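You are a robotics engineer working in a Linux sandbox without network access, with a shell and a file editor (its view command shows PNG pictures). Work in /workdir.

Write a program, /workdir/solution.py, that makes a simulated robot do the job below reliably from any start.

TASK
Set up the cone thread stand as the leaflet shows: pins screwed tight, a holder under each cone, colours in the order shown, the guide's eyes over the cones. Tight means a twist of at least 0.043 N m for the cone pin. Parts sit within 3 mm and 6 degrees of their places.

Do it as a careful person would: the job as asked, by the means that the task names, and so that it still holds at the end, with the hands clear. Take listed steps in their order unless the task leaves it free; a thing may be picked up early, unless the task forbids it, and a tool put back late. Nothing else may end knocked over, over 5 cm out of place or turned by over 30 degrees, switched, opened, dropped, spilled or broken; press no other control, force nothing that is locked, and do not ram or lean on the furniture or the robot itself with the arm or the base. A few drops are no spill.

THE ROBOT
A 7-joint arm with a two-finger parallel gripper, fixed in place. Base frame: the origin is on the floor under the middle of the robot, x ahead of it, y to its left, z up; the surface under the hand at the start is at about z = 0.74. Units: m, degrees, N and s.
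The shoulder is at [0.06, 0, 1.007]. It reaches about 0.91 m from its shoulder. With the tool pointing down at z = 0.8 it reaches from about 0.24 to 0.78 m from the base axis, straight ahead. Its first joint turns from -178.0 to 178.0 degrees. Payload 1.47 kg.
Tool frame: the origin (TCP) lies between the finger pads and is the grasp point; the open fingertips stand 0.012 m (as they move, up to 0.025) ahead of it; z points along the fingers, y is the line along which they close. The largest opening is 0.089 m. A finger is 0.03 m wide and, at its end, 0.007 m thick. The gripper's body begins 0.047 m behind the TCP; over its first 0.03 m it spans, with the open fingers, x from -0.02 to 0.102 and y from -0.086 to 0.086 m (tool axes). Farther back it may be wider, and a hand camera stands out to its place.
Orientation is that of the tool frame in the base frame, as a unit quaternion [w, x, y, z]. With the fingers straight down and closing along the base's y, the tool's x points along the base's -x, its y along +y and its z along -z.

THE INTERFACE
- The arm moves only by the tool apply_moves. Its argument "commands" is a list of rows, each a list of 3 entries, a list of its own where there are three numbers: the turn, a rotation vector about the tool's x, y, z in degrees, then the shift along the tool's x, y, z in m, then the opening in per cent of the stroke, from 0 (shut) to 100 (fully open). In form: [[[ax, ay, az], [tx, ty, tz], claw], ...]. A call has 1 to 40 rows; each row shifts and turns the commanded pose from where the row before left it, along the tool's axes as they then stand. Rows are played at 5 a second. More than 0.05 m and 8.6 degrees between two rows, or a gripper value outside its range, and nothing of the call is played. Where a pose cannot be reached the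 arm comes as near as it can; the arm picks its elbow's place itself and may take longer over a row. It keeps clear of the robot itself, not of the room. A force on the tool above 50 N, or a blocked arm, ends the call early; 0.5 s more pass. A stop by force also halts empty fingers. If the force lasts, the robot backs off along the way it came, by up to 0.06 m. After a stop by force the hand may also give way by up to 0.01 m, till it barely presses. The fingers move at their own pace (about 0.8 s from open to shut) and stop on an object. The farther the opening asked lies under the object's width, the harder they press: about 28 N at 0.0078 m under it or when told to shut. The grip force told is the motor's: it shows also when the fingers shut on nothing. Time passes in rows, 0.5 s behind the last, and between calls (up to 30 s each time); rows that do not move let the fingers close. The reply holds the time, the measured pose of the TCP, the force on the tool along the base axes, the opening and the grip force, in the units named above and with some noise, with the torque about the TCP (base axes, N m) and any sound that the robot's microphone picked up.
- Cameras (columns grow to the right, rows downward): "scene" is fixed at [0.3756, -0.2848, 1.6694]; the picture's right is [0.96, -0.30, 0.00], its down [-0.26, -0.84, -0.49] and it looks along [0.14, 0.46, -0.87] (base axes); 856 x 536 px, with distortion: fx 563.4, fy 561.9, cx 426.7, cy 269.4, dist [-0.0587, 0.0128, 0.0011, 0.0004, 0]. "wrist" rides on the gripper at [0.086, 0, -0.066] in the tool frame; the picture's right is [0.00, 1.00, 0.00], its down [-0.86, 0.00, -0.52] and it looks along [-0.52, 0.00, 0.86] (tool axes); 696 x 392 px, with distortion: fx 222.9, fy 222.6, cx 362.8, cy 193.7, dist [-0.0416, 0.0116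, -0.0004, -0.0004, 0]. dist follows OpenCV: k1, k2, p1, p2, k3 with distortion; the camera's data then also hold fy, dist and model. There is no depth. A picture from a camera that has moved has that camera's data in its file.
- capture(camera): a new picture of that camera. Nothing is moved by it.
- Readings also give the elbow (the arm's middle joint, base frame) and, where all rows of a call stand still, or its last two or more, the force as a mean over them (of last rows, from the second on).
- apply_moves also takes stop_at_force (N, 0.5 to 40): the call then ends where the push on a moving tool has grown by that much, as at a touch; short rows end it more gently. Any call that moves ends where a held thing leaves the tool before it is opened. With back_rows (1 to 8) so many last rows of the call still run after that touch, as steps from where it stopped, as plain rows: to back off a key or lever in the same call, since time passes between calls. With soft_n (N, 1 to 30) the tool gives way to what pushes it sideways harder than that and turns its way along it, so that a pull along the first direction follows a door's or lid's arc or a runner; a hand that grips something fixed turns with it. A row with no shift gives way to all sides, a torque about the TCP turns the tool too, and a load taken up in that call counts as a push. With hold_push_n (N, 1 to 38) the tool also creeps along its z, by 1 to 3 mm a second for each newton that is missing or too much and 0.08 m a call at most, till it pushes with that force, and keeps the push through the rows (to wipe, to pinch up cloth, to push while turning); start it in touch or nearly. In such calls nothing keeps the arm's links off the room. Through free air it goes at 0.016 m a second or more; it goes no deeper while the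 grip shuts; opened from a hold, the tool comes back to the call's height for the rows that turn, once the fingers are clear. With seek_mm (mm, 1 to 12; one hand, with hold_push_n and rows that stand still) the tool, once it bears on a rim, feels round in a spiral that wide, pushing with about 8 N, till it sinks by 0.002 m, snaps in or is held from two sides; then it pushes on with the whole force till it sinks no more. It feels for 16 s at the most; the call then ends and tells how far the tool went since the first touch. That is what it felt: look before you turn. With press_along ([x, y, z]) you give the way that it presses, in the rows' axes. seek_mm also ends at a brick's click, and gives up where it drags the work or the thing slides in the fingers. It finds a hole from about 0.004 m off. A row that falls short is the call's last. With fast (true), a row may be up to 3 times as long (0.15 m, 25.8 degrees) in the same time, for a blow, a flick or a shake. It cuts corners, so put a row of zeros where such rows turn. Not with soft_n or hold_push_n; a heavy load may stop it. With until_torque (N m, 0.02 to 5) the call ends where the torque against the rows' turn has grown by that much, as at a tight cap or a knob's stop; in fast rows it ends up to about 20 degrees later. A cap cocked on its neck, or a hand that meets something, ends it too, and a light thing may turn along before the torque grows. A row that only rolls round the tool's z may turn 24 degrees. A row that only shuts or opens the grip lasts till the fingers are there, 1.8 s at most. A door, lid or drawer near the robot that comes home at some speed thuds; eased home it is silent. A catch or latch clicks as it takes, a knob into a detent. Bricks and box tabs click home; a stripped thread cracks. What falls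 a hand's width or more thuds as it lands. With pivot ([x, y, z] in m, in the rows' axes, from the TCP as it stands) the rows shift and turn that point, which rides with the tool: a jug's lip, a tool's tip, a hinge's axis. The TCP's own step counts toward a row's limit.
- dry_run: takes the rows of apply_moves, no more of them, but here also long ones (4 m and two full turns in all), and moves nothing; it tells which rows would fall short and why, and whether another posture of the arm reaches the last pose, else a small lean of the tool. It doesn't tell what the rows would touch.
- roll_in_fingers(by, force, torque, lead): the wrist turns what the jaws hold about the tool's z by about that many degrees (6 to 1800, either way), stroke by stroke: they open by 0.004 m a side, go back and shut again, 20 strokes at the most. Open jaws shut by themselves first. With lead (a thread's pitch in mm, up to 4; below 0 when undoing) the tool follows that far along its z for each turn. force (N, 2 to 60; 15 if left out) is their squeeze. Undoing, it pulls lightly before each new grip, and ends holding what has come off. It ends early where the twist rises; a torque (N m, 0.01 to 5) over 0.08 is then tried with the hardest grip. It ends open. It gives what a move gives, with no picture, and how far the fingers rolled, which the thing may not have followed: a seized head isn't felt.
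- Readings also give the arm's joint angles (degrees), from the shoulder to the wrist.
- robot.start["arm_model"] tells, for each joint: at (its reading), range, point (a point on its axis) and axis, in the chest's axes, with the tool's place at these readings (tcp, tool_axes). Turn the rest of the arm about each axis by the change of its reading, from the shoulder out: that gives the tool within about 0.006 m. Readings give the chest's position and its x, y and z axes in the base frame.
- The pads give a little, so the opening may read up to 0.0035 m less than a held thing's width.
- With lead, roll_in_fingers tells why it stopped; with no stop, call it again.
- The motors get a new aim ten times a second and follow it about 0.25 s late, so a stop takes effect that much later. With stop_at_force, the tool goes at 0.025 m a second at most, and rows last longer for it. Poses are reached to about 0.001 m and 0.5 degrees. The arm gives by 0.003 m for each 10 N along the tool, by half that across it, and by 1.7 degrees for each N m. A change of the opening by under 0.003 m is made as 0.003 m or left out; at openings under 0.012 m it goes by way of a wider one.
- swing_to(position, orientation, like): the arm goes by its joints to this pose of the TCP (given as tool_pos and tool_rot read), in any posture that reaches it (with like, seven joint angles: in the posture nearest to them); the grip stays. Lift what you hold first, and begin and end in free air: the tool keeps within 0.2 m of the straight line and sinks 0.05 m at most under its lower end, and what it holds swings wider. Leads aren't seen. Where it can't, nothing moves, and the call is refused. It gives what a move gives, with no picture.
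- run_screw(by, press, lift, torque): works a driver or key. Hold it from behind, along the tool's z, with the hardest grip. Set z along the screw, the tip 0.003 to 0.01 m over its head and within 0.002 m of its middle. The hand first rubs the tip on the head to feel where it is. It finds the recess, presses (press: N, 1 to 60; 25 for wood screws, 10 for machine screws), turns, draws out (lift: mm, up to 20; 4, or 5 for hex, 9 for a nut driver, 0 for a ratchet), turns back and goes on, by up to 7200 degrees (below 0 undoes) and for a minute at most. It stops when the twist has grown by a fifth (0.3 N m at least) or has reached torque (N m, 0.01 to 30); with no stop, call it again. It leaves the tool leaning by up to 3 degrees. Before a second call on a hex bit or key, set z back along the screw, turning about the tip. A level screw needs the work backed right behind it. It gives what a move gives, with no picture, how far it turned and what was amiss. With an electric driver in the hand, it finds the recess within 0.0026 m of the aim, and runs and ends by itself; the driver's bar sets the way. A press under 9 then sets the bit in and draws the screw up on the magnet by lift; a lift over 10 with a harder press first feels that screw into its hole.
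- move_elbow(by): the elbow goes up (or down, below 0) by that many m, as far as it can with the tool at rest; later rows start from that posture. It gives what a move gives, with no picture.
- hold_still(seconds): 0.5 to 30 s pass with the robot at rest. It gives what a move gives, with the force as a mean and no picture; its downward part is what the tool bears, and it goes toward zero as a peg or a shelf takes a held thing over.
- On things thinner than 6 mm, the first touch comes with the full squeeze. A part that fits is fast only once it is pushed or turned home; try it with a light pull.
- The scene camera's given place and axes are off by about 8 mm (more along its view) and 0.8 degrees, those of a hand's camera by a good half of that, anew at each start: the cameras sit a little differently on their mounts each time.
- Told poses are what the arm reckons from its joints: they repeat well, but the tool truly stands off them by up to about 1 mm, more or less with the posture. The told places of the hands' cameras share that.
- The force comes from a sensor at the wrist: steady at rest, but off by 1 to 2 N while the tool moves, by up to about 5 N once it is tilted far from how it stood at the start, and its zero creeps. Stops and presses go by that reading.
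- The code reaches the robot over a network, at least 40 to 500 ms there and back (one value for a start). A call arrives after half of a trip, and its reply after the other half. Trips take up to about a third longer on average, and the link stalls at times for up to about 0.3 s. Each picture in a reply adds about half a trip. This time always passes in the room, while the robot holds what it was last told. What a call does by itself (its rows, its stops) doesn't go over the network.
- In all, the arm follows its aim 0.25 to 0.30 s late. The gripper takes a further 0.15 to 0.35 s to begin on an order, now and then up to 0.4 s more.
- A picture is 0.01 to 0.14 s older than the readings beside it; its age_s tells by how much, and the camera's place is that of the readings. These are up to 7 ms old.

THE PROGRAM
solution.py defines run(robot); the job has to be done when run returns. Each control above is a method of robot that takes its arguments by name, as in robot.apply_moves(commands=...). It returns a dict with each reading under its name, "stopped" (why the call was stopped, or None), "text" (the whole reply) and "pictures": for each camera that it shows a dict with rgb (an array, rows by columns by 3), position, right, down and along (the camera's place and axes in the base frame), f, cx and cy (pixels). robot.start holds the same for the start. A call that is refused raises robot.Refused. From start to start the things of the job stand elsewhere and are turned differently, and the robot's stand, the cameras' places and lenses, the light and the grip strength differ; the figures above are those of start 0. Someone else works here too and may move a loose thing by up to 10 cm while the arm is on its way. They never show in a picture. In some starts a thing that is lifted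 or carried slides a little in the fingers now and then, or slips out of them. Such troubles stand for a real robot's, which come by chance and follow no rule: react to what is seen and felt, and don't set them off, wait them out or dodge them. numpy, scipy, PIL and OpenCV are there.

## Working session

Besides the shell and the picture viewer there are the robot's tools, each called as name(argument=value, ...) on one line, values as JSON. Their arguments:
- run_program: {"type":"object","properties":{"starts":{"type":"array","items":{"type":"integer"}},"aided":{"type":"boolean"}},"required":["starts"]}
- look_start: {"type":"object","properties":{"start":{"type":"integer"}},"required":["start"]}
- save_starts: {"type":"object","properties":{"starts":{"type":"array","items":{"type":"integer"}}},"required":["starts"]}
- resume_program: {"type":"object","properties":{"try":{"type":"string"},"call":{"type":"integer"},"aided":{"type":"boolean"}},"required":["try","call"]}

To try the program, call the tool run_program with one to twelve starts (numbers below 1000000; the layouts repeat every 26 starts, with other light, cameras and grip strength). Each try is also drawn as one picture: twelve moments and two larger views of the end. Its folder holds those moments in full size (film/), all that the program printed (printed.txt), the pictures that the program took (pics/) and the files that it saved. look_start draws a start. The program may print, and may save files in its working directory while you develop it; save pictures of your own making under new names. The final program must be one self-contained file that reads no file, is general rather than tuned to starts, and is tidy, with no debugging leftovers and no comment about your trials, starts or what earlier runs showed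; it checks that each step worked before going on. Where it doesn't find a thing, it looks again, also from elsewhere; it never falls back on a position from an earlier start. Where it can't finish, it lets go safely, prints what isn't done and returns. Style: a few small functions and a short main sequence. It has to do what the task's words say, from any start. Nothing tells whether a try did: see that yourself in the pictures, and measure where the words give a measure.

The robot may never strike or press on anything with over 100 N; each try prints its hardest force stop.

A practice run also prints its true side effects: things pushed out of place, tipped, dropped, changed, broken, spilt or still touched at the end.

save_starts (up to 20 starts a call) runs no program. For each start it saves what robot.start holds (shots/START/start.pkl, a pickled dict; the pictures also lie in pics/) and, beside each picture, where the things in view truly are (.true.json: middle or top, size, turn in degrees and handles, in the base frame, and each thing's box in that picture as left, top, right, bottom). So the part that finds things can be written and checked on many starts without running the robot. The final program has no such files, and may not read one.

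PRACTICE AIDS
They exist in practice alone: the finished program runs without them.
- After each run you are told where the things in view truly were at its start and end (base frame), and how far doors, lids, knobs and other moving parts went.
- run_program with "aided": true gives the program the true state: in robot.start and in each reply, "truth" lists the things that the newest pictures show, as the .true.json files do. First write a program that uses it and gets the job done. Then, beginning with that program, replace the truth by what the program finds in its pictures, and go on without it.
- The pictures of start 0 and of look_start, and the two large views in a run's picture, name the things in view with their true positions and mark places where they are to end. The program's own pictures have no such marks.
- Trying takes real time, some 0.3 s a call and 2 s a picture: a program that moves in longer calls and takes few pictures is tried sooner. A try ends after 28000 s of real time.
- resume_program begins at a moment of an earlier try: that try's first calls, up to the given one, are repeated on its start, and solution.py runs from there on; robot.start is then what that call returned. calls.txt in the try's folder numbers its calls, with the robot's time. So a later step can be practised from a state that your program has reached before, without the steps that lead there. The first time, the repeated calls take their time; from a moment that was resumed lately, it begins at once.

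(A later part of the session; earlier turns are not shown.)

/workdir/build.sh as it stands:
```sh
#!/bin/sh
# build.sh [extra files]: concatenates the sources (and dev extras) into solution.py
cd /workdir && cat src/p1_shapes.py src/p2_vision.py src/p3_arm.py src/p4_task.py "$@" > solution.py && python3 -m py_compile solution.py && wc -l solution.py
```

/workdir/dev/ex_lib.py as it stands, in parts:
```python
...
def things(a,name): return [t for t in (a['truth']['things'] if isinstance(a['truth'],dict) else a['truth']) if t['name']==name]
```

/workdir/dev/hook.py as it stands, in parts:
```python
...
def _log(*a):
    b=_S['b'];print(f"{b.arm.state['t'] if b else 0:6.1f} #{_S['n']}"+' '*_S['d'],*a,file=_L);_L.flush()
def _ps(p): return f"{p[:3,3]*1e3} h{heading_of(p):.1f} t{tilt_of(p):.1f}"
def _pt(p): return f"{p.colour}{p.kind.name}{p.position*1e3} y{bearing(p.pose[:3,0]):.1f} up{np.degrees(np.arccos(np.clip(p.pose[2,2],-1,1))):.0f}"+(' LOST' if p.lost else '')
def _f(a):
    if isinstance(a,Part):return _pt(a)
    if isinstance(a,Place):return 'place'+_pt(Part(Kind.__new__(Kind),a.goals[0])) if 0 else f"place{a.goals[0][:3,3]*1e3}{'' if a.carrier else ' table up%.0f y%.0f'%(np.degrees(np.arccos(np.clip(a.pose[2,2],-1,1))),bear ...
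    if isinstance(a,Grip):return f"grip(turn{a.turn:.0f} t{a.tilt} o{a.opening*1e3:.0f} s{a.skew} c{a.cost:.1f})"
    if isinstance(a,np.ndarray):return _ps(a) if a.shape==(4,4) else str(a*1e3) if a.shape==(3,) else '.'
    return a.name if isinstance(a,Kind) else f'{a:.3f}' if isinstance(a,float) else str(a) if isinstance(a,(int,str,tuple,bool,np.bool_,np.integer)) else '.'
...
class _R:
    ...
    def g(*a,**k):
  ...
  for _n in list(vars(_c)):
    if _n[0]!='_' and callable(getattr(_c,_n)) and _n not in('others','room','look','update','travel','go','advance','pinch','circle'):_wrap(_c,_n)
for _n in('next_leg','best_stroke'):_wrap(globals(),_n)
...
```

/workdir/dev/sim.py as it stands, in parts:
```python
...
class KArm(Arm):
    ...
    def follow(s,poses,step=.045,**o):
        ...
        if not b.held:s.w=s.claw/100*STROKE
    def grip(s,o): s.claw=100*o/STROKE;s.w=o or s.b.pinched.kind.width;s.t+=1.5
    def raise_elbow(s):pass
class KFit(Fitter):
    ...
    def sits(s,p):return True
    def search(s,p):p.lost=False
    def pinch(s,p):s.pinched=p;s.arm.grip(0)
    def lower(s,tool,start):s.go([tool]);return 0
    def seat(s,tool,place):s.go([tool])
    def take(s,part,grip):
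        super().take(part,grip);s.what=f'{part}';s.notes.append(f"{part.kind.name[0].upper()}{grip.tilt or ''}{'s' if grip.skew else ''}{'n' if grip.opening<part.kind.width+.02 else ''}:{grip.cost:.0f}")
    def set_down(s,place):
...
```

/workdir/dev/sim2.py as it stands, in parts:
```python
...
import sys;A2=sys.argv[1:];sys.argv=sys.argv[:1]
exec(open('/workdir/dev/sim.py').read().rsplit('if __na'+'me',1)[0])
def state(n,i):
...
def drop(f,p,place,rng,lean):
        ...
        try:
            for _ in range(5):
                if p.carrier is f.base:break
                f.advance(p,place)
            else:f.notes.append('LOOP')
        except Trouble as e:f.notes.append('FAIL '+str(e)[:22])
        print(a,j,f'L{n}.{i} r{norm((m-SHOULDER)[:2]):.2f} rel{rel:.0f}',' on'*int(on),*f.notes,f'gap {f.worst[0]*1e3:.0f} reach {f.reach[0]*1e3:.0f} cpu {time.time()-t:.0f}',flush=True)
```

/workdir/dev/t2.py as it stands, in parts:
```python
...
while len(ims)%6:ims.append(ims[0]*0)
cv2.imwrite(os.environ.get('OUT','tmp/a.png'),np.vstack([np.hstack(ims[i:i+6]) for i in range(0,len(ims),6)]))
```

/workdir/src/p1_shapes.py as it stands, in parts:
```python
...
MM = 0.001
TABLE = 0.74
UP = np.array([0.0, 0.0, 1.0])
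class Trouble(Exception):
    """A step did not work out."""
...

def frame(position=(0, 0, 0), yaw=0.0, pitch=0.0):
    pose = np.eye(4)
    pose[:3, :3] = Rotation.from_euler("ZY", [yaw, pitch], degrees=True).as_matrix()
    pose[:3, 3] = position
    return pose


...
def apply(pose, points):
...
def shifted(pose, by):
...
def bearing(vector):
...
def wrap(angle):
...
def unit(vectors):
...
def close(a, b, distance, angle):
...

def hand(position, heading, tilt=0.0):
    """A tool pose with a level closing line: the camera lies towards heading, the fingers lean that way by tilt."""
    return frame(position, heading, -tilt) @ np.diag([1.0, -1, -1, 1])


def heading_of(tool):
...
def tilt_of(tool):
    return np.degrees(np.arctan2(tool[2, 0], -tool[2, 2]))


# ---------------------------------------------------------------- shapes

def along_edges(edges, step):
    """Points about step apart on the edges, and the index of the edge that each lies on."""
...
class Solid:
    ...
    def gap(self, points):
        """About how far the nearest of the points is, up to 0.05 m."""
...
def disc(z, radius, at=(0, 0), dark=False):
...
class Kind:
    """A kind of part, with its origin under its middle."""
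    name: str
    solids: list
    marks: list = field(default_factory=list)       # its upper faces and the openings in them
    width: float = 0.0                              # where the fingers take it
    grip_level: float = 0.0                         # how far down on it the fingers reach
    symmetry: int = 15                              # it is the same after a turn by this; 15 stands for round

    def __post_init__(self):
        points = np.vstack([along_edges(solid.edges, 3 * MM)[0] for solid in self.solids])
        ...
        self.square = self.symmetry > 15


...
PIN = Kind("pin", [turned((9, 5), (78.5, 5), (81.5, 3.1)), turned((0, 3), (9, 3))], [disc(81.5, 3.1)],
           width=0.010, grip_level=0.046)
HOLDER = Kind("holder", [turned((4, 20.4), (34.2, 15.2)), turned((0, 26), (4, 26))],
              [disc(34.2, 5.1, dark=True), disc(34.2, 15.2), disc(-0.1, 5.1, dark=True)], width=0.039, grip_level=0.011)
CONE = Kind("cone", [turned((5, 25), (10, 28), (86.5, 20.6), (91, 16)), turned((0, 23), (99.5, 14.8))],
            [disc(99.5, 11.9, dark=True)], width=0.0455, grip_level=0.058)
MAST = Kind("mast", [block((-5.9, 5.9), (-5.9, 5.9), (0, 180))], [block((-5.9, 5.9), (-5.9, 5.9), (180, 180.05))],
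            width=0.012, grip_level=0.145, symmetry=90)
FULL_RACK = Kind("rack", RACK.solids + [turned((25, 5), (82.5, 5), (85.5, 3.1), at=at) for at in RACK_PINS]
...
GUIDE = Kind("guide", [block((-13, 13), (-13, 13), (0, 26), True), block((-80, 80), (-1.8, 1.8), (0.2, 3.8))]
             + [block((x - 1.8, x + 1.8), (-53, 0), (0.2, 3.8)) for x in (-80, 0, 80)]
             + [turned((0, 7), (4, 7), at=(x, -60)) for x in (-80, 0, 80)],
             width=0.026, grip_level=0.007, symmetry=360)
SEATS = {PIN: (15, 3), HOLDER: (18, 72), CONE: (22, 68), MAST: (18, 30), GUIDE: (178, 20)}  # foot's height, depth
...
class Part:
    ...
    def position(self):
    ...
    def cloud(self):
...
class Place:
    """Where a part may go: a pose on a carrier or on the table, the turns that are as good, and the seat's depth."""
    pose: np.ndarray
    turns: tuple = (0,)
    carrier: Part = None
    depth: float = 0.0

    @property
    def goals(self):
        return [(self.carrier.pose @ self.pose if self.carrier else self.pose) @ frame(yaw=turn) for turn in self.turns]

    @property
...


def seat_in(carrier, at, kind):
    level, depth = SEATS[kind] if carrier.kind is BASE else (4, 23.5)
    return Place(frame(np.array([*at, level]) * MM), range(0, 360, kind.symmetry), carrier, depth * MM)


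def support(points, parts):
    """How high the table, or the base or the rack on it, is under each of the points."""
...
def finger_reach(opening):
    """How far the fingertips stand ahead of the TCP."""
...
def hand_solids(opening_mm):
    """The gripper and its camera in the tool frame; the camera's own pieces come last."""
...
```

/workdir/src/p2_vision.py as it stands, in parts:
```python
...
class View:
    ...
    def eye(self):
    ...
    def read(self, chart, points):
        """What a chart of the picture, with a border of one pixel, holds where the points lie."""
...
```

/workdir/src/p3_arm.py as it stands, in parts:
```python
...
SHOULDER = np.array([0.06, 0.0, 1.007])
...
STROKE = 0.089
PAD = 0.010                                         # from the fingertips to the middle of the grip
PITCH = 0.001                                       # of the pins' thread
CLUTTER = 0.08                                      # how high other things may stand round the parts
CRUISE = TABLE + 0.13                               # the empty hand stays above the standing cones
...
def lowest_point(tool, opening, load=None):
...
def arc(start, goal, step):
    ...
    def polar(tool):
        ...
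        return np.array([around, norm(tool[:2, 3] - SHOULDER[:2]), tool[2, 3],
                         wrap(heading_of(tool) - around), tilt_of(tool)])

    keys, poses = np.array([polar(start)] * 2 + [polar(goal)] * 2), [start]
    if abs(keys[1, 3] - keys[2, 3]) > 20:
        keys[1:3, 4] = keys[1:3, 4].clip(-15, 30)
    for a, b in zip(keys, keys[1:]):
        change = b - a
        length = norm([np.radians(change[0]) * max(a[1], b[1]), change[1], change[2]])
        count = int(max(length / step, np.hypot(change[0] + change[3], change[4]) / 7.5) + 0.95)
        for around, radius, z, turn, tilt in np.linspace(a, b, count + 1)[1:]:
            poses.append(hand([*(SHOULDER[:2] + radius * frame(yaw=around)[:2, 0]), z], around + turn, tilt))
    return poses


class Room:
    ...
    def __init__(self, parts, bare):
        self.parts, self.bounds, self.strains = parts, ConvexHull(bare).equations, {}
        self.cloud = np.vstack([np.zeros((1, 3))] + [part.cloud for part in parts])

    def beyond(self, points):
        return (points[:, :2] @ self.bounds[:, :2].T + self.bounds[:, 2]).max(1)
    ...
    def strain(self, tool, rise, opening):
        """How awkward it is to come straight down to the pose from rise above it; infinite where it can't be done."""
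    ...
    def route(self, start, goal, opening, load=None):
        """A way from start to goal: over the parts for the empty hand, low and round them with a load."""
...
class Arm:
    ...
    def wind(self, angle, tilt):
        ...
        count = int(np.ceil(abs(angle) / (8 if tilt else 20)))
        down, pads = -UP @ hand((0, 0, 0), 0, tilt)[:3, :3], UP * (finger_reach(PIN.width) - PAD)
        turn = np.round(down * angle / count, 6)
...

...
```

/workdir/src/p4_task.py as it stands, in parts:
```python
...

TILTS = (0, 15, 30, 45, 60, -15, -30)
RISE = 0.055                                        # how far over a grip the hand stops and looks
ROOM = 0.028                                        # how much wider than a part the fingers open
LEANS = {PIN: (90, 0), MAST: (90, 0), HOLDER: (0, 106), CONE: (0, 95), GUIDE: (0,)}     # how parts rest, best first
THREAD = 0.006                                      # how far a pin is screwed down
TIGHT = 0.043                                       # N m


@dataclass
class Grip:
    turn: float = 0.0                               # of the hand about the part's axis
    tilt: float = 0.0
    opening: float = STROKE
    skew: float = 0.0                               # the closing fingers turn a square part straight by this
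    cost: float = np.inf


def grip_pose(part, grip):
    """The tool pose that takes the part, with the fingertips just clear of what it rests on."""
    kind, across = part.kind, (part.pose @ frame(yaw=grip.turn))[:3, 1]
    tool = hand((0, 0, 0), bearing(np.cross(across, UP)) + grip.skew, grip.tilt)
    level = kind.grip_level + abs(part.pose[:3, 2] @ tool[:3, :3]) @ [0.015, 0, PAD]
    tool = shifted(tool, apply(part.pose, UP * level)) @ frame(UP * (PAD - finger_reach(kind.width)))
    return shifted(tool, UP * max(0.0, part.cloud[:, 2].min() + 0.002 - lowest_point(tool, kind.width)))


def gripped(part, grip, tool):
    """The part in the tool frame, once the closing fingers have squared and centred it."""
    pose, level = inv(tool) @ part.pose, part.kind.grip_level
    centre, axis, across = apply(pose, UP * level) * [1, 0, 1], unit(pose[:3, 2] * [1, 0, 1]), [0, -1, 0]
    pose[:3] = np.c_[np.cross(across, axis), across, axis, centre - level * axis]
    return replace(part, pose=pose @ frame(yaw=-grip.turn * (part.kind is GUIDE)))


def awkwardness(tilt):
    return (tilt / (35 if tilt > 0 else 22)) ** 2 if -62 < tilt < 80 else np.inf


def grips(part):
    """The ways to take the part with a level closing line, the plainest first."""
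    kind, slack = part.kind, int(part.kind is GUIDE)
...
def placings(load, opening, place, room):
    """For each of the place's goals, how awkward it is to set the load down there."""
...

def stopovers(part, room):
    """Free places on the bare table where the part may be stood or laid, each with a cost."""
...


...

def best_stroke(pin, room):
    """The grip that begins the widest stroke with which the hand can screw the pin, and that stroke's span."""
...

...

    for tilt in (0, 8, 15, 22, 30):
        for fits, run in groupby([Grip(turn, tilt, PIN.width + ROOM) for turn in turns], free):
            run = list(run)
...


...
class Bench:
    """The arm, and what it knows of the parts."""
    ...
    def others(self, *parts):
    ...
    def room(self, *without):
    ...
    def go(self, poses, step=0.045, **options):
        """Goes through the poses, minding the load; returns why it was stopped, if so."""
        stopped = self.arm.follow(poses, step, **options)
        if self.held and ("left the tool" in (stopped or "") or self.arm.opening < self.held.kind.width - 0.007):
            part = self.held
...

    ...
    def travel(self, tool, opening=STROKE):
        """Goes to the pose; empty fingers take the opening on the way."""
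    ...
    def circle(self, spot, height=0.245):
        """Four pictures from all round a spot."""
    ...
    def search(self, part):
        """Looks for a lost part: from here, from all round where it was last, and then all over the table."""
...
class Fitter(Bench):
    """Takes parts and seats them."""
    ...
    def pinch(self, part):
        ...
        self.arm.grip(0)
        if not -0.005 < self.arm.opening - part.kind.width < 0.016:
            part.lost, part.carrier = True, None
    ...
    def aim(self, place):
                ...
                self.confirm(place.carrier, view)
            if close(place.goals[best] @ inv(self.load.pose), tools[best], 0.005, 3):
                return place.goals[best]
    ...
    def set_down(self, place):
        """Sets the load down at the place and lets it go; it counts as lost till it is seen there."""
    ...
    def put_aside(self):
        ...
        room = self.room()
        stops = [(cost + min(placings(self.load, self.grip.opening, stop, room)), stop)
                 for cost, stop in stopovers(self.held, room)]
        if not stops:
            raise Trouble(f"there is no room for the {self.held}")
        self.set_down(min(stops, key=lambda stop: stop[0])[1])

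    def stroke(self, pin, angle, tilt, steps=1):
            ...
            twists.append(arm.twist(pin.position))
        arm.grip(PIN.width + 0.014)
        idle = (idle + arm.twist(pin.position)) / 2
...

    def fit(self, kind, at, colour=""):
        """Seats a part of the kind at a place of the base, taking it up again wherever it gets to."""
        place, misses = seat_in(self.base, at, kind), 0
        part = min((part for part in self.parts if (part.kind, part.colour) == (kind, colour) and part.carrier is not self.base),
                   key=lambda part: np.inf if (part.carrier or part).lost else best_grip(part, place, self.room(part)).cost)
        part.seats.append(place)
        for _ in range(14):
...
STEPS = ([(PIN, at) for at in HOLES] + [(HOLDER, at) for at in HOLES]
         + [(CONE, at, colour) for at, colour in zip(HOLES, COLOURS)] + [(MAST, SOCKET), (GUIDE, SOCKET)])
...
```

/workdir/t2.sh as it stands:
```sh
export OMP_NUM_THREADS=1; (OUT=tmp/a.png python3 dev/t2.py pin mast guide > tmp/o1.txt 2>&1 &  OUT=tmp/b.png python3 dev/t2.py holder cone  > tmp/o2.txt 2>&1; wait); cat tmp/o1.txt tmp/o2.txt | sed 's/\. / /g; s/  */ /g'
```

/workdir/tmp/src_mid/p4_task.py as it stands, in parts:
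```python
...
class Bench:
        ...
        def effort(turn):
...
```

```bash
cd /workdir && cat > dev/sim3.py <<'EOF'
import sys;A3=sys.argv[1:];sys.argv=sys.argv[:1]
exec(open('/workdir/dev/sim2.py').read().rsplit('if __na'+'me',1)[0])
ims=[]
def plan_view(f,p,label):
    im=np.full((330,330,3),255,np.uint8);c=p.middle
    def px(q):return np.int32(np.c_[165-(q[:,1]-c[1])*600,165-(q[:,0]-c[0])*600])
    cv2.polylines(im,[px(f.bare)],True,(200,200,0),1)
    for q in sorted(f.others(p),key=lambda q:q.cloud[:,2].max())+[p]:
        for s in q.kind.solids:cv2.fillConvexPoly(im,cv2.convexHull(px(apply(q.pose,s.corners))),(0,0,255) if q is p else (int(220-(q.cloud[:,2].max()-TABLE)*1100),)*3)
    cv2.circle(im,tuple(px(p.position[None])[0].tolist()),3,(255,0,0),-1);cv2.line(im,(165,165),tuple(px(SHOULDER[None])[0].tolist()),(0,200,0))
    cv2.putText(im,label,(2,12),0,.45,(0,0,0));return im
for a in A3:
    kn,lean,js=a.split(':');kind=KINDS[kn]
    for j in map(int,js.split(',')):
        rng=np.random.default_rng(j);n=int(rng.integers(26));i=int(rng.choice([i for i,s in enumerate(STEPS) if s[0] is kind]))
        f,p,place=state(n,i);drop(f,p,place,rng,float(lean));room=f.room(p)
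        ok=[g for g in grips(p) if room.strain(grip_pose(p,g),RISE,g.opening)<np.inf]
        print(kn,j,'grips',len(grips(p)),'ok',sorted({(g.turn,g.tilt) for g in ok}),'stopovers',len(list(stopovers(p,room))))
        ims.append(plan_view(f,p,f'{kn} {j} ok{len(ok)}'))
while len(ims)%4:ims.append(ims[0]*0)
cv2.imwrite('tmp/a.png',np.vstack([np.hstack(ims[i:i+4]) for i in range(0,len(ims),4)]))
EOF
python3 dev/sim3.py pin:90:0,6,8,13 mast:90:0,1,2,3,9,10 cone:95:5,9,12 holder:106:2,4,0
```

```text
pin 0 grips 28 ok [] stopovers 80
pin 6 grips 28 ok [] stopovers 105
pin 8 grips 28 ok [] stopovers 114
pin 13 grips 28 ok [] stopovers 116
mast 0 grips 28 ok [] stopovers 92
mast 1 grips 28 ok [] stopovers 81
mast 2 grips 28 ok [] stopovers 109
mast 3 grips 28 ok [] stopovers 109
mast 9 grips 28 ok [] stopovers 88
mast 10 grips 28 ok [] stopovers 72
cone 5 grips 28 ok [] stopovers 120
cone 9 grips 28 ok [] stopovers 113
cone 12 grips 28 ok [] stopovers 118
holder 2 grips 28 ok [] stopovers 120
holder 4 grips 28 ok [] stopovers 120
holder 0 grips 28 ok [(0, 15), (0, 30), (0, 45), (0, 60), (180, -30), (180, -15), (180, 0)] stopovers 120
```

View /workdir/tmp/a.png

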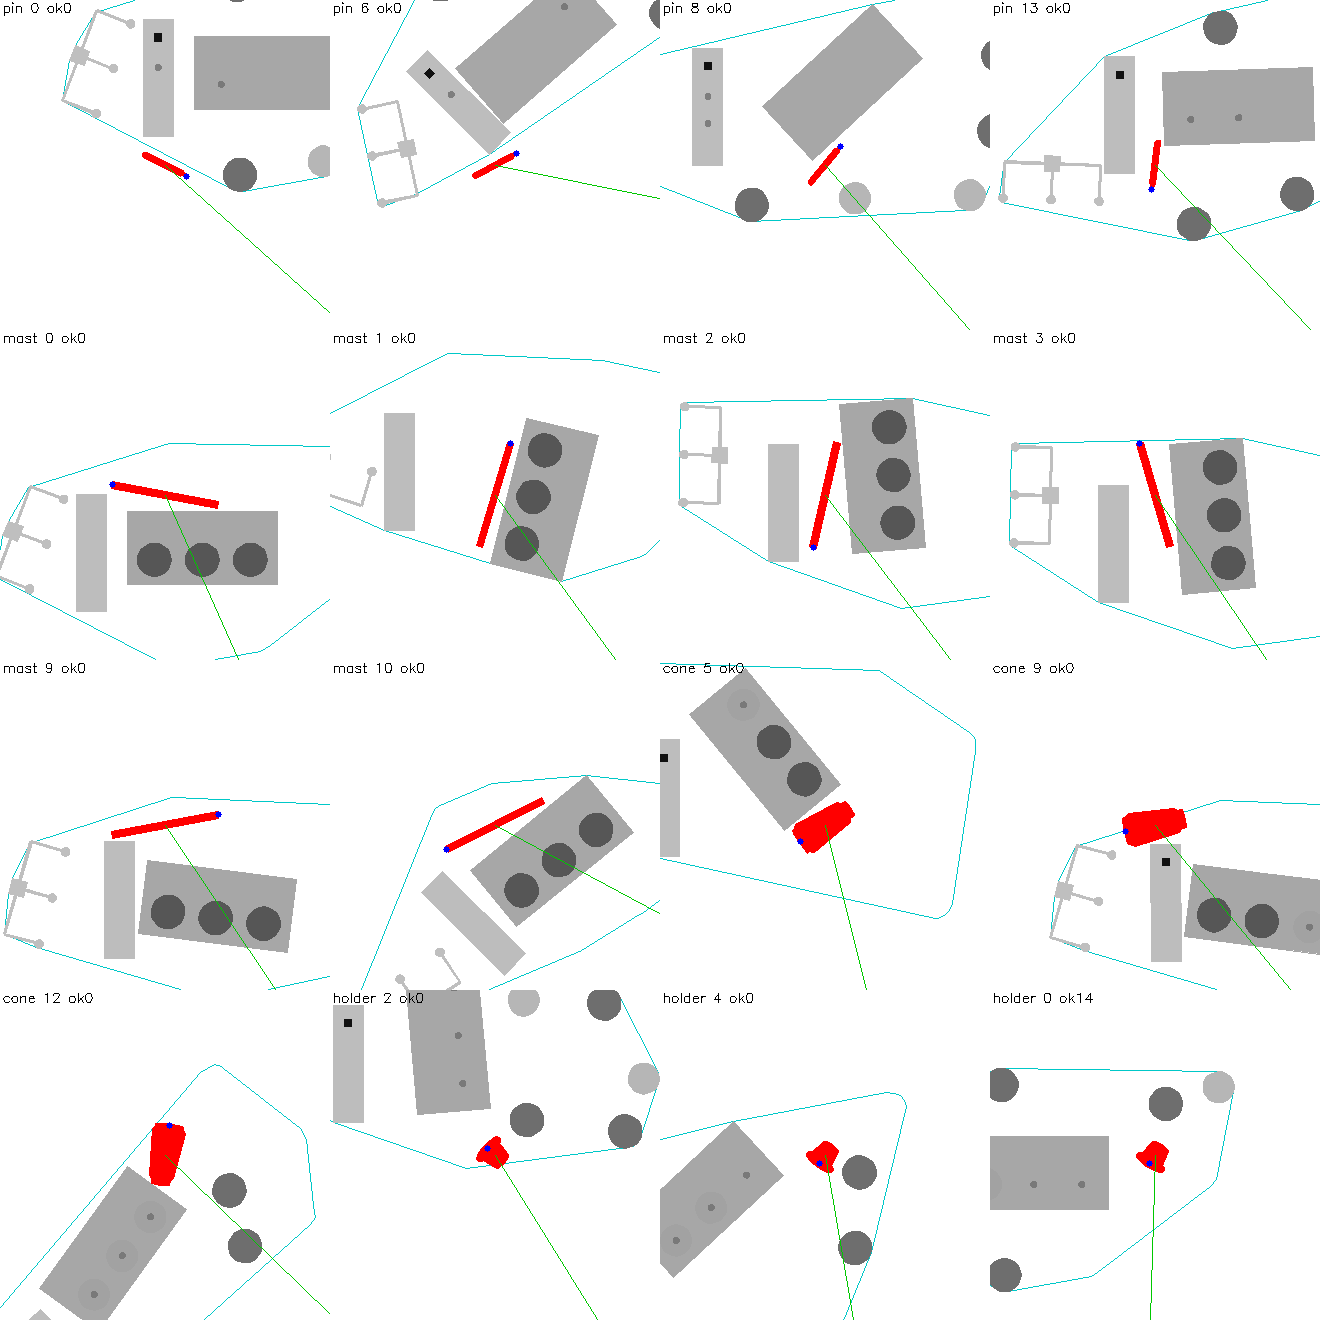

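```bash
cd /workdir && cp -r src tmp/src_ctx4_a && python3 - <<'EOF'
def edit(p,*pairs):
    s=open(p).read()
    for a,b in pairs:
        assert s.count(a)==1,(p,a,s.count(a))
        s=s.replace(a,b)
    open(p,'w').write(s)
edit('src/p1_shapes.py',
('''def frame(position=(0, 0, 0), yaw=0.0, pitch=0.0):
    pose = np.eye(4)
    pose[:3, :3] = Rotation.from_euler("ZY", [yaw, pitch], degrees=True).as_matrix()
''','''def frame(position=(0, 0, 0), yaw=0.0, pitch=0.0, roll=0.0):
    pose = np.eye(4)
    pose[:3, :3] = Rotation.from_euler("ZXY", [yaw, roll, pitch], degrees=True).as_matrix()
'''),
('''def hand(position, heading, tilt=0.0):
    """A tool pose with a level closing line: the camera lies towards heading, the fingers lean that way by tilt."""
    return frame(position, heading, -tilt) @ np.diag([1.0, -1, -1, 1])
''','''def hand(position, heading, tilt=0.0, roll=0.0):
    """A tool pose: the camera lies towards heading, the fingers lean that way by tilt, their closing line by roll."""
    return frame(position, heading, -tilt, roll) @ np.diag([1.0, -1, -1, 1])
'''),
('''    return np.degrees(np.arctan2(tool[2, 0], -tool[2, 2]))
''','''    return np.degrees(np.arctan2(tool[2, 0], -tool[2, 2]))


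def roll_of(tool):
    return np.degrees(np.arcsin(-tool[2, 1]))
'''),
('''    width: float = 0.0                              # where the fingers take it
    grip_level: float = 0.0                         # how far down on it the fingers reach
''','''    holds: dict = field(default_factory=dict)       # how far down on it the fingers may reach, and its width there
'''),
('''           width=0.010, grip_level=0.046)''','''           {46: 10, 28: 10, 64: 10, 10: 10})'''),
('''disc(-0.1, 5.1, dark=True)], width=0.039, grip_level=0.011)''','''disc(-0.1, 5.1, dark=True)], {11: 39})'''),
('''[disc(99.5, 11.9, dark=True)], width=0.0455, grip_level=0.058)''','''[disc(99.5, 11.9, dark=True)], {58: 45.5, 35: 51, 15: 55})'''),
('''            width=0.012, grip_level=0.145, symmetry=90)''','''            {145: 12, 110: 12, 75: 12, 40: 12, 5: 12}, symmetry=90)'''),
('''             width=0.026, grip_level=0.007, symmetry=360)''','''             holds={7: 26}, symmetry=360)'''),
('''    """Where a part may go: a pose on a carrier or on the table, the turns that are as good, and the seat's depth."""
    pose: np.ndarray
    turns: tuple = (0,)
    carrier: Part = None
    depth: float = 0.0

    @property
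    def goals(self):
        return [(self.carrier.pose @ self.pose if self.carrier else self.pose) @ frame(yaw=turn) for turn in self.turns]
''','''    """Where a part may go: poses that are as good as each other, on a carrier or on the table, and the seat's depth."""
    poses: list
    carrier: Part = None
    depth: float = 0.012

    @property
    def goals(self):
        return [self.carrier.pose @ pose if self.carrier else pose for pose in self.poses]
'''),
('''    return Place(frame(np.array([*at, level]) * MM), range(0, 360, kind.symmetry), carrier, depth * MM)''',
'''    return Place([frame(np.array([*at, level]) * MM, yaw) for yaw in range(0, 360, kind.symmetry)], carrier, depth * MM)'''),
)
edit('src/p3_arm.py',
('''                         wrap(heading_of(tool) - around), tilt_of(tool)])
''','''                         wrap(heading_of(tool) - around), tilt_of(tool), roll_of(tool)])
'''),
('''        keys[1:3, 4] = keys[1:3, 4].clip(-15, 30)
''','''        keys[1:3, 4:] = keys[1:3, 4:].clip([-15, 0], [30, 0])
'''),
('''np.hypot(change[0] + change[3], change[4]) / 7.5) + 0.95)
        for around, radius, z, turn, tilt in np.linspace(a, b, count + 1)[1:]:
            poses.append(hand([*(SHOULDER[:2] + radius * frame(yaw=around)[:2, 0]), z], around + turn, tilt))
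''','''norm([change[0] + change[3], *change[4:]]) / 7.5) + 0.95)
        for around, radius, z, turn, *lean in np.linspace(a, b, count + 1)[1:]:
            poses.append(hand([*(SHOULDER[:2] + radius * frame(yaw=around)[:2, 0]), z], around + turn, *lean))
'''),
('finger_reach(PIN.width)','finger_reach(PIN_WIDTH)'),
('''PITCH = 0.001                                       # of the pins' thread
''','''PIN_WIDTH, PITCH = 0.010, 0.001                     # the pins' width and the pitch of their thread
'''),
)
s=open('src/p4_task.py').read()
a=s.index('TILTS = ');b=s.index('def best_stroke')
s=s[:a]+'''TILTS = (0, 15, 30, 45, 60, -15, -30)
RISE = 0.055                                        # how far over a grip the hand stops and looks
ROOM = 0.028                                        # how much wider than a part the fingers open
LYING = {PIN: 90, MAST: 90, HOLDER: 106, CONE: 95}  # how far parts lean when they lie
RIGHTING = {HOLDER: (0, 20, 35), CONE: (0, 8), GUIDE: (0,)}     # the leans from which parts come to stand
THREAD = 0.006                                      # how far a pin is screwed down
TIGHT = 0.043                                       # N m


@dataclass
class Grip:
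    turn: float = 0.0                               # of the hand about the part's axis
    tilt: float = 0.0
    level: float = 0.046                            # how far down on the part the fingers reach
    width: float = PIN_WIDTH                        # of the part there
    opening: float = PIN_WIDTH + ROOM
    skew: float = 0.0                               # the closing fingers turn a square part straight by this
    cost: float = np.inf


def grip_pose(part, grip):
    """The tool pose that takes the part, with the fingertips just clear of what it rests on."""
    across = (part.pose @ frame(yaw=grip.turn))[:3, 1]
    tool = hand((0, 0, 0), bearing(np.cross(across, UP)) + grip.skew, grip.tilt, np.degrees(np.arcsin(across[2])))
    level = grip.level + abs(part.pose[:3, 2] @ tool[:3, :3]) @ [0.015, 0, PAD]
    tool = shifted(tool, apply(part.pose, UP * level)) @ frame(UP * (PAD - finger_reach(grip.width)))
    rise = part.cloud[:, 2].min() + 0.0015 - min(lowest_point(tool, grip.width), lowest_point(tool, grip.opening))
    return shifted(tool, unit(np.cross(across, np.cross(UP, across))) * max(0.0, rise) / norm(across[:2]))


def gripped(part, grip, tool):
    """The part in the tool frame, once the closing fingers have squared and centred it."""
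    pose = inv(tool) @ part.pose
    centre, axis, across = apply(pose, UP * grip.level) * [1, 0, 1], unit(pose[:3, 2] * [1, 0, 1]), [0, -1, 0]
    pose[:3] = np.c_[np.cross(across, axis), across, axis, centre - grip.level * axis]
    return replace(part, pose=pose @ frame(yaw=-grip.turn * (part.kind is GUIDE)))


def well_held(load, grip):
    """Whether the load's axis passes between the pads, and the load keeps clear of the hand's body."""
    axis = apply(load.pose, np.linspace(UP * 0, UP * load.kind.height, 90))
    between = (abs(axis[:, 0]) < 0.0135) & (axis[:, 2] < finger_reach(grip.width) - 0.0015)
    return between.any() and min(solid.gap(load.cloud) for solid in hand_solids(0)[:2] + hand_solids(0)[-2:]) > 0.004


def awkwardness(tilt):
    return (tilt / (35 if tilt > 0 else 22)) ** 2 if -62 < tilt < 80 else np.inf


def grips(part):
    """The ways to take the part, the plainest first."""
    kind, found = part.kind, []
    rolls = {turn: abs((part.pose @ frame(yaw=turn))[2, 1]) for turn in range(0, 360, min(kind.symmetry, 90))}
    holds = list(enumerate(kind.holds.items()))[:1 if part.plumb else None]
    for turn, tilt, (rank, (level, width)), room, skew in product(
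            rolls, TILTS, holds, (ROOM, 0.012), (0, -10, 10) if kind is GUIDE else (0,)):
        cost = awkwardness(tilt) + 10 * rolls[turn] + rank + 6 * (room < ROOM) + 0.3 * abs(skew)
        found += [Grip(turn, tilt, level * MM, width * MM, width * MM + room, skew, cost)] * int(rolls[turn] < 0.72)
    return sorted(found, key=lambda grip: grip.cost)


def best_goal(load, opening, place, room, limit=np.inf):
    """How awkward it is to set the load down at the place (infinite if over limit), and at which of its goals."""
    tools, best = [goal @ inv(load.pose) for goal in place.goals], (np.inf, None)
    for cost, index in sorted((awkwardness(tilt_of(tool)) + 10 * abs(tool[2, 1]), i) for i, tool in enumerate(tools)):
        if cost + 0.5 < limit:
            cost += room.strain(tools[index], place.hover, opening)
            best, limit = ((cost, index), cost) if cost < limit else (best, limit)
    return best


def takings(part, room, limit=np.inf):
    """The grips that are free, the plainest first, each with the load that it gives."""
    for grip in grips(part):
        if grip.cost > limit:
            break
        tool = grip_pose(part, grip)
        grip.cost += room.strain(tool, RISE, grip.opening)
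        if grip.cost < limit and well_held(gripped(part, grip, tool), grip):
            yield grip, gripped(part, grip, tool)


def best_grip(ways, place, room, limit=np.inf):
    """Of the takings, the grip with which the part is best brought to the place; its cost is infinite if over limit."""
    best = Grip()
    for grip, load in ways:
        cost = grip.cost + best_goal(load, grip.opening, place, room, limit - grip.cost)[0]
        best, limit = (replace(grip, cost=cost), cost) if cost < limit else (best, limit)
    return best


def free_spots(part, room):
    """Spots on the bare table near the part that are far from other things."""
    spots = np.stack(np.meshgrid(np.arange(-0.3, 0.9, 0.02), np.arange(-0.6, 0.9, 0.02), TABLE), -1).reshape(-1, 3)
    spots = spots[(room.beyond(spots) < 0) & (support(spots, room.parts) == TABLE)]
    merits = (np.minimum(room.floor.query(spots[:, :2])[0], 0.05 - room.beyond(spots)).clip(0, 0.12)
              - 0.1 * norm(spots - part.middle, axis=1) - 0.2 * abs(norm((spots - SHOULDER)[:, :2], axis=1) - 0.47))
    for _ in range(5):
        spot = spots[np.argmax(merits)]
        merits[norm(spots - spot, axis=1) < 0.07] = -1
        yield spot


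def resting(kind, spot, leans, room):
    """The poses with these leans in which a part of the kind has room at the spot, grouped by their heading."""
    for lean, yaw in product(leans, range(0, 360, 30)):
        points = apply(frame((0, 0, 0), yaw, lean), kind.cloud)
        shift = spot - [*points.mean(0)[:2], points[:, 2].min()]
        if room.floor.query((points + shift)[:, :2])[0].min() > 0.015 and room.beyond(points + shift).max() < 0.02:
            yield [frame(shift, yaw, lean) @ frame(yaw=turn) for turn in ((0, 180) if lean else (0,))]


def stopovers(part, place, room):
    """Places on the table where the part may be stood or laid, each with the place to aim for from there, if any."""
    kind, spots = part.kind, list(free_spots(part, room))
    if kind in (HOLDER, CONE):
        stands = [Place(sum(resting(kind, spot, RIGHTING[kind], room), [])) for spot in spots]
        yield from ((stand, None) for stand in stands)
    for index, spot in enumerate(spots):
        for poses in resting(kind, spot, RIGHTING[kind] if kind is GUIDE else [LYING[kind]], room):
            yield Place(poses), stands[index] if kind in (HOLDER, CONE) else place


def next_leg(part, place, room):
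    """The grip and the place for the part's next move: its seat, or on the way there a place on the table."""
    ways, best, limit = list(takings(part, room, 5 if part.plumb else np.inf)), None, np.inf
    if part.plumb or part.kind in (PIN, MAST):
        grip = best_grip(ways, place, room)
        if grip.cost == np.inf:
            ways = list(takings(part, room))
            grip = best_grip(ways, place, room)
        if grip.cost < np.inf:
            return grip, place
    for stop, onward in stopovers(part, place, room):
        grip = best_grip(ways, stop, room, limit - 20 * bool(onward))
        cost = grip.cost + 20 * bool(onward)
        if onward and cost < limit:
            there = replace(part, pose=stop.goals[0])
            cost += best_grip(takings(there, room, min(8, limit - cost)), onward, room, limit - cost).cost
        best, limit = ((grip, stop), cost) if cost < limit else (best, limit)
    if not best:
        raise Trouble(f"there is no way to take the {part}")
    return best


'''+s[b:]
open('src/p4_task.py','w').write(s)
edit('src/p3_arm.py',
('''        self.cloud = np.vstack([np.zeros((1, 3))] + [part.cloud for part in parts])
''','''        self.cloud = np.vstack([np.zeros((1, 3))] + [part.cloud for part in parts])
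        self.floor = KDTree(self.cloud[:, :2])
'''))
edit('src/p4_task.py',
('Grip(turn, tilt, PIN.width + ROOM)','Grip(turn, tilt)'),
('self.held.kind.width - 0.007','self.grip.width - 0.007'),
('self.arm.opening - part.kind.width <','self.arm.opening - self.grip.width <'),
('arm.grip(PIN.width + 0.014)','arm.grip(PIN_WIDTH + 0.014)'),
('''        for _ in range(5):
            tools = [goal @ inv(self.load.pose) for goal in place.goals]
            costs = placings(self.load, self.grip.opening, place, self.room())
            best = int(np.argmin([cost - 0.3 * close(self.arm.tool, tool, 0.2, 7) for cost, tool in zip(costs, tools)]))
            if costs[best] == np.inf:
                break
            self.travel(shifted(tools[best], UP * place.hover))
''','''        _, best = best_goal(self.load, self.grip.opening, place, self.room())
        for _ in range(0 if best is None else 4):
            tool = place.goals[best] @ inv(self.load.pose)
            if self.room().strain(tool, place.hover, self.grip.opening) == np.inf:
                break
            self.travel(shifted(tool, UP * place.hover))
'''),
('inv(self.load.pose), tools[best], 0.005, 3)','inv(self.load.pose), tool, 0.005, 3)'),
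('''        stops = [(cost + min(placings(self.load, self.grip.opening, stop, room)), stop)
                 for cost, stop in stopovers(self.held, room)]
        if not stops:
            raise Trouble(f"there is no room for the {self.held}")
        self.set_down(min(stops, key=lambda stop: stop[0])[1])
''','''        stops = [(best_goal(self.load, self.grip.opening, stop, room)[0] + 20 * bool(onward), stop)
                 for stop, onward in stopovers(self.held, None, room)]
        self.set_down(min(stops, key=lambda stop: stop[0], default=(0, Place([])))[1])
'''),
('''        part = min((part for part in self.parts if (part.kind, part.colour) == (kind, colour) and part.carrier is not self.base),
                   key=lambda part: np.inf if (part.carrier or part).lost else best_grip(part, place, self.room(part)).cost)
''','''        part = min((part for part in self.parts if (part.kind, part.colour) == (kind, colour)
                    and part.carrier is not self.base), key=lambda part: self.effort(part, place))
'''),
('''    def fit(self, kind''','''    def effort(self, part, place):
        room = self.room(part)
        return np.inf if (part.carrier or part).lost else best_grip(takings(part, room, 5), place, room).cost

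    def fit(self, kind'''),
)
edit('dev/sim.py',('s.w=o or s.b.pinched.kind.width','s.w=o or s.b.grip.width'),('grip.opening<part.kind.width+.02','grip.opening<grip.width+.02'),
('''{'s' if grip.skew else ''}''','''{'s' if grip.skew else ''}{'r%.0f'%roll_of(s.arm.tool) if abs(roll_of(s.arm.tool))>1 else ''}{'' if part.plumb else 'L%.0f'%(grip.level*1e3)}'''),
("    def search(s,p):p.lost=False","""    def search(s,p):
        p.lost=False
        if p.pose[2,2]>.7:p.pose=frame([*p.position[:2],TABLE],bearing(p.pose[:3,0]))"""))
edit('dev/sim3.py',("list(stopovers(p,room))","list(stopovers(p,place,room))"),("ok=[g for g in grips(p) if room.strain(grip_pose(p,g),RISE,g.opening)<np.inf]","ok=[g for g,_ in takings(p,room)]"))
edit('dev/hook.py',("np.arccos(np.clip(a.pose[2,2],-1,1))),bearing(np.cross(a.pose[:3,1],UP)))","np.arccos(np.clip(a.poses[0][2,2],-1,1))),bearing(np.cross(a.poses[0][:3,1],UP)))"),("    if isinstance(a,Place):return 'place'+_pt(Part(Kind.__new__(Kind),a.goals[0])) if 0 else f","    if isinstance(a,Place):return 'nowhere' if not a.poses else f"),("t{a.tilt} o","t{a.tilt} L{a.level*1e3:.0f} o"),("t{tilt_of(p):.1f}\"","t{tilt_of(p):.1f}\"+(f' r{roll_of(p):.0f}' if abs(p[2,1])>.05 else '')"),("'advance','pinch'","'advance','effort','pinch'"))
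EOF
grep -n "\.width\|grip_level" src/*.py | grep -v "grip.width"
export OMP_NUM_THREADS=1; timeout 550 python3 dev/sim2.py pin:90:14 mast:90:12 > tmp/o1.txt 2>&1 & timeout 550 python3 dev/sim2.py cone:95:14 holder:106:12 > tmp/o2.txt 2>&1; wait; cat tmp/o1.txt tmp/o2.txt | cut -c1-200
```

```text
pin:90:14 0 L22.1 r0.49 rel15   FAIL there is no way to tak gap 1000 reach 1000 cpu 1
pin:90:14 1 L12.1 r0.53 rel122   P-15L28:10/5 gap 22 reach 70 cpu 4
pin:90:14 2 L21.0 r0.60 rel-175   P-30L28:11/7 gap 24 reach -1000 cpu 3
pin:90:14 3 L21.0 r0.63 rel116   P45L28:14/6 gap 22 reach 133 cpu 3
pin:90:14 4 L18.2 r0.73 rel102   P-15L46:12/7 gap 20 reach 6 cpu 2
pin:90:14 5 L17.2 r0.57 rel169   P45L46:9/8 gap 24 reach 54 cpu 3
pin:90:14 6 L11.1 r0.45 rel40   FAIL there is no way to tak gap 1000 reach 1000 cpu 1
pin:90:14 7 L24.1 r0.42 rel-112   P30L46n:20/8 gap 23 reach 140 cpu 3
pin:90:14 8 L18.0 r0.50 rel99   PL64:5/5>table0 P-30L46:6/5 gap 22 reach 168 cpu 51
pin:90:14 9 L10.2 r0.52 rel146  on  P-30L46:8/9 gap 25 reach 122 cpu 3
pin:90:14 10 L20.2 r0.57 rel-28  on  PL28:5/11>table-0 P-30L46:9/6 gap 21 reach 15 cpu 16
pin:90:14 11 L3.0 r0.67 rel-63  on  P-15L28:14/11 gap 22 reach 11 cpu 3
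pin:90:14 12 L15.0 r0.69 rel15  on  P15L46:3/5>table15 P-30L46:7/6 gap 24 reach 60 cpu 42
pin:90:14 13 L23.2 r0.53 rel-51   P-15L28n:17/8 gap 20 reach 124 cpu 2
mast:90:12 0 L22.9 r0.62 rel-125   ML5:9/8>table0 M-15L145:6/16 gap 26 reach 47 cpu 19
mast:90:12 1 L12.9 r0.54 rel127   FAIL there is no way to tak gap 1000 reach 1000 cpu 0
mast:90:12 2 L21.9 r0.67 rel-50   M15L75:9/15>table15 M-15L145:7/16 gap 26 reach 68 cpu 30
mast:90:12 3 L21.9 r0.73 rel162   M15L40:9/15>table15 M-30L145:7/14 gap 23 reach 21 cpu 32
mast:90:12 4 L18.9 r0.68 rel145   M-15L145:8/16 gap 23 reach 35 cpu 3
mast:90:12 5 L17.9 r0.56 rel169   M-30L110:8/15 gap 23 reach -1000 cpu 3
mast:90:12 6 L11.9 r0.37 rel-101   M-15L110:15/8 gap 22 reach 141 cpu 1
mast:90:12 7 L24.9 r0.55 rel169   M30L145:12/16 gap 25 reach 131 cpu 2
mast:90:12 8 L18.9 r0.72 rel58   M15L110:4/15>table15 M-15L145:6/15 gap 24 reach 14 cpu 29
mast:90:12 9 L10.9 r0.72 rel67   M15L75:4/6>table15 M-15L145:7/8 gap 23 reach 19 cpu 18
mast:90:12 10 L20.9 r0.61 rel-125   M-30L75n:23/14 gap 18 reach 112 cpu 3
mast:90:12 11 L3.9 r0.74 rel-139   M-15L110:11/15 gap 21 reach 15 cpu 4
cone:95:14 0 L22.7 r0.66 rel-52   C-15r15L15:14/3>table72 C:1/12 gap 25 reach 18 cpu 4
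cone:95:14 1 L12.7 r0.41 rel165   C30L58:11/5>table-57 C:1/12 gap 22 reach 66 cpu 5
cone:95:14 2 L21.6 r0.64 rel-167   C-30L58:7/4>table57 C:1/12 gap 27 reach -1000 cpu 5
cone:95:14 3 L21.6 r0.61 rel149   C-15L58:8/3>table72 C:1/12 gap 27 reach 102 cpu 6
cone:95:14 4 L18.8 r0.55 rel-47   C-30L58:6/4>table57 C:1/12 gap 28 reach 35 cpu 5
cone:95:14 5 L17.8 r0.44 rel-70   C-30r15L58:11/5>table57 C:2/12 gap 22 reach 22 cpu 5
cone:95:14 6 L11.7 r0.41 rel-75   C-30L58:6/5>table57 C:1/14 gap 25 reach 91 cpu 6
cone:95:14 7 L24.7 r0.64 rel86   C-30L35:8/4>table57 C:1/12 gap 28 reach 46 cpu 5
cone:95:14 8 L18.6 r0.61 rel-39   C-15L58:8/3>table72 C:1/12 gap 27 reach 23 cpu 6
cone:95:14 9 L10.8 r0.78 rel-117   FAIL there is no way to tak gap 1000 reach 1000 cpu 0
cone:95:14 10 L20.8 r0.64 rel36   C-15L58:16/12>table72 C:1/12 gap 22 reach 5 cpu 4
cone:95:14 11 L3.6 r0.54 rel6   C-15L58:8/3>table72 C:1/12 gap 29 reach 66 cpu 5
cone:95:14 12 L15.6 r0.67 rel125   CL35:4/5>table-0 C-30L58:7/4>table57 C:2/12 gap 21 reach 15 cpu 50
cone:95:14 13 L23.8 r0.43 rel-53   C-30L15:9/8>table57 C:1/12 gap 21 reach 147 cpu 7
holder:106:12 0 L22.4 r0.51 rel-30   H-15r14L11:9/5>table57 H:3/12 gap 24 reach 129 cpu 4
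holder:106:12 1 L12.4 r0.57 rel-92   H30r-14L11:11/5>table-42 H:3/12 gap 21 reach 48 cpu 4
holder:106:12 2 L21.3 r0.44 rel-164   Hr-29L11:7/5>table-2 H30L11:7/3>table-41 H15:3/12 gap 26 reach 114 cpu 21
holder:106:12 3 L21.3 r0.49 rel125   H-15L11:9/11>table56 H15:3/12 gap 22 reach 93 cpu 4
holder:106:12 4 L18.5 r0.60 rel-45   Hr-29L11:21/9>table73 H15:3/12 gap 21 reach 18 cpu 3
holder:106:12 5 L17.5 r0.43 rel-86   H-15L11:5/3>table56 H15:2/12 gap 23 reach 105 cpu 4
holder:106:12 6 L11.4 r0.59 rel-33   H-15r14L11:10/5>table57 H:3/12 gap 21 reach 56 cpu 4
holder:106:12 7 L24.4 r0.53 rel87   HL11:7/11>table-0 H-15L11:6/3>table56 H:3/12 gap 20 reach 15 cpu 24
holder:106:12 8 L18.3 r0.50 rel-62   H-30r14L11:13/3>table42 H15:2/12 gap 22 reach 127 cpu 4
holder:106:12 9 L10.5 r0.51 rel92   H-15L11:6/3>table56 H15:2/12 gap 27 reach 107 cpu 4
holder:106:12 10 L20.5 r0.56 rel16  on  H-30L11:9/11>table41 H15:3/12 gap 21 reach 15 cpu 3
holder:106:12 11 L3.3 r0.50 rel114   Hr29L11:7/5>table-2 H45L11:5/4>table-26 H15:3/12 gap 23 reach 59 cpu 20
```

```bash
cd /workdir
cat > dev/e_drop.py <<'EOF'

# DEV: drops every part once
_rng=np.random.default_rng(SEED if 'SEED' in globals() else 1);_dropped=set();_trav=Bench.travel
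_KINDS=DROPS if 'DROPS' in globals() else ('pin','holder','cone','mast','guide')
def _travel(s,tool,opening=STROKE):
    if s.held and id(s.held) not in _dropped and s.held.kind.name in _KINDS:
        _dropped.add(id(s.held));arm=s.arm;kind=s.held.kind
        way=s.room().route(arm.tool,tool,arm.opening,s.load);k=int(_rng.uniform(.15,.85)*len(way))
        if kind in(HOLDER,CONE) and _rng.random()<(LIE if 'LIE' in globals() else .6):
            spot=next(free_spots(s.held,s.room()));way=None
            for h in _rng.permutation(12)*30:
                t=hand(spot+UP*(.06 if kind is HOLDER else .075),h,62 if kind is HOLDER else 50)
                if s.room().strain(t,.05,.08)<8:way=s.room().route(arm.tool,t,arm.opening,s.load);break
            if way:
                s.go(way);_log('DROP tilted');arm.grip(.085);arm.follow([shifted(arm.tool,UP*.06)]);arm.grip(0);s.go([])
        if way:
            s.go(way[:k]);_log('DROP at',k,'of',len(way),'height',round((apply(arm.tool,s.load.cloud)[:,2].min()-TABLE)*1e3))
            arm.claw=100*(s.grip.width+.012)/STROKE;arm.follow(way[k:k+1]);arm.follow([shifted(arm.tool,UP*.03)]);arm.grip(0);s.go([])
    _trav(s,tool,opening)
Bench.travel=_travel
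EOF
cat > dev/mkstate.py <<'EOF'
# mkstate.py run call firststep : code that restores the program's knowledge at that call (for resume_program)
import sys,pickle,base64
L=pickle.load(open(f'/workdir/runs/{sys.argv[1]}/looks.pkl','rb'));n=int(sys.argv[2])
l=next((l for l in L if l['n']>n),L[-1]);l={k:l[k] for k in('mount','parts','lost','bare')}
print(f'''
import base64 as _b64
_l=_pk.loads(_b64.b64decode({base64.b64encode(pickle.dumps(l))!r}))
def _survey(s):
    s.mount,s.bare=_l['mount'],_l['bare'];s.arm.claw=100*s.arm.opening/STROKE;_S['n']={n}
    for p,(k,pose,c,f),lost in zip(s.parts,_l['parts'],_l['lost']):
        p.pose,p.lost,p.carrier=pose,lost,f and next(q for q in s.parts if q.kind.name==f)
        if lost:_first.append(p)
_first=[];_eff=Fitter.effort
Fitter.effort=lambda s,p,pl:-1 if p in _first else _eff(s,p,pl)
Bench.survey=_survey;STEPS=STEPS[{sys.argv[3]}:{sys.argv[4] if sys.argv[4:] else ''}]
''')
EOF
./build.sh dev/hook.py dev/e_drop.py; export OMP_NUM_THREADS=1; python3 dev/sim.py 0 21 | cut -c1-250; (nice sh t2.sh > tmp/o7.txt 2>&1 &)
```

```text
1520 solution.py
0 P:2/6~280 P:2/9~280 P15:3/15~280 H15:2/12 H15:3/12 H:3/12 C:1/12 C:1/12 C:1/12 M15:2/8 G30:4/23 | gap 23 pin reach 36 mast cpu 34
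21 P:2/6~280 P:2/9~280 P15:3/15~160t8 H15:2/12 H:3/12 H15:3/12 C:1/12 C:1/12 C15:2/12 M30:3/8 G45s:9/22>table45 G:3/23 | gap 23 holder reach 5 pin cpu 42
```

run_program(starts=[6], aided=true)

```text
start 6: the program ran to its end; ended at 195 s after 72 calls; force stops 0; side effects: none; picture: runs/024_start6/film.png
truly, at the start (base frame, m): cone stand base middle [0.261, 0.448, 0.764], turned 39.0 degrees; cone holder middle [0.523, 0.316, 0.757], turned -96.0 degrees; thread cone middle [0.418, 0.364, 0.79], turned 123.0 degrees; cone holder middle [0.328, 0.3, 0.757], turned 155.0 degrees; thread cone middle [0.388, 0.211, 0.79], turned -12.0 degrees; cone holder middle [0.419, 0.597, 0.757], turned -138.0 degrees; thread cone middle [0.566, 0.399, 0.79], turned 33.0 degrees; square mast middle [0.23, 0.619, 0.834], turned -45.0 degrees; thread guide middle [0.094, 0.639, 0.753], turned 18.0 degrees; cone pin middle [0.131, 0.52, 0.784], turned -45.0 degrees; cone pin middle [0.163, 0.552, 0.784], turned -45.0 degrees; cone pin middle [0.194, 0.583, 0.784], turned -45.0 degrees; binding pack middle [-0.117, 0.711, 0.748], turned 39.0 degrees; address label middle [0.03, 0.851, 0.815], turned -45.0 degrees
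truly, at the end (base frame, m): cone stand base middle [0.261, 0.448, 0.764], turned 39.0 degrees; cone holder middle [0.523, 0.316, 0.757], turned -96.0 degrees; thread cone middle [0.418, 0.364, 0.79], turned 123.0 degrees; cone holder middle [0.328, 0.3, 0.757], turned 155.0 degrees; thread cone middle [0.388, 0.211, 0.79], turned -12.0 degrees; cone holder middle [0.419, 0.597, 0.757], turned -138.0 degrees; thread cone middle [0.566, 0.399, 0.79], turned 33.0 degrees; cone pin middle [0.268, 0.446, 0.763], turned -168.0 degrees; cone pin middle [0.163, 0.552, 0.784], turned -45.0 degrees; cone stand leaflet middle [0.539, 0.691, 0.873], turned -44.0 degrees
truly, parts that move: pink mailer right inner wall turns from 90 (shut) to 0 (open) degrees: 0 at the start, 0 to 0 on the way, 0 at the end
Trying again, as the pin slipped out.
Trying again, as the base isn't where it was.
Trying again, as the pin slipped out.
Trying again, as the hand didn't get to its place.
Trying again, as the hand didn't get to its place.
Trying again, as the hand didn't get to its place.
Trying again, as the hand didn't get to its place.
Trying again, as the hand didn't get to its place.
Trying again, as the hand didn't get to its place.
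Trying again, as the hand didn't get to its place.
Trying again, as the hand didn't get to its place.
Trying again, as the hand didn't get to its place.
Trying again, as the hand didn't get to its place.
Trying again, as the hand didn't get to its place.
Stopped, as the pin couldn't be fitted. Not fitted: pin, pin, pin, holder, holder, holder, cream cone, purple cone, orange cone, mast, guide
cpu 44 troubles [(34, 'the pin slipped out'), (34, 'search pin'), (51, "the base isn't where it was"), (51, 'search base'), (60, 'the pin slipped out'), (60, 'search base'), (61, "the hand didn't get to its place"), (61, 'search base'), (62, "the hand didn't get to its place"), (62, 'search base'), (63, "the hand didn't get to its place"), (63, 'search base'), (64, "the hand didn't get to its place"), (64, 'search base'), (65, "the hand didn't get to its place"), (65, 'search base'), (66, "the hand didn't get to its place"), (66, 'search base'), (67, "the hand didn't get to its place"), (67, 'search base'), (68, "the hand didn't get to its place"), (68, 'search base'), (69, "the hand didn't get to its place"), (69, 'search base'), (70, "the hand didn't get to its place"), (70, 'search base'), (71, "the hand didn't get to its place"), (71, "the pin couldn't be fitted")]
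```

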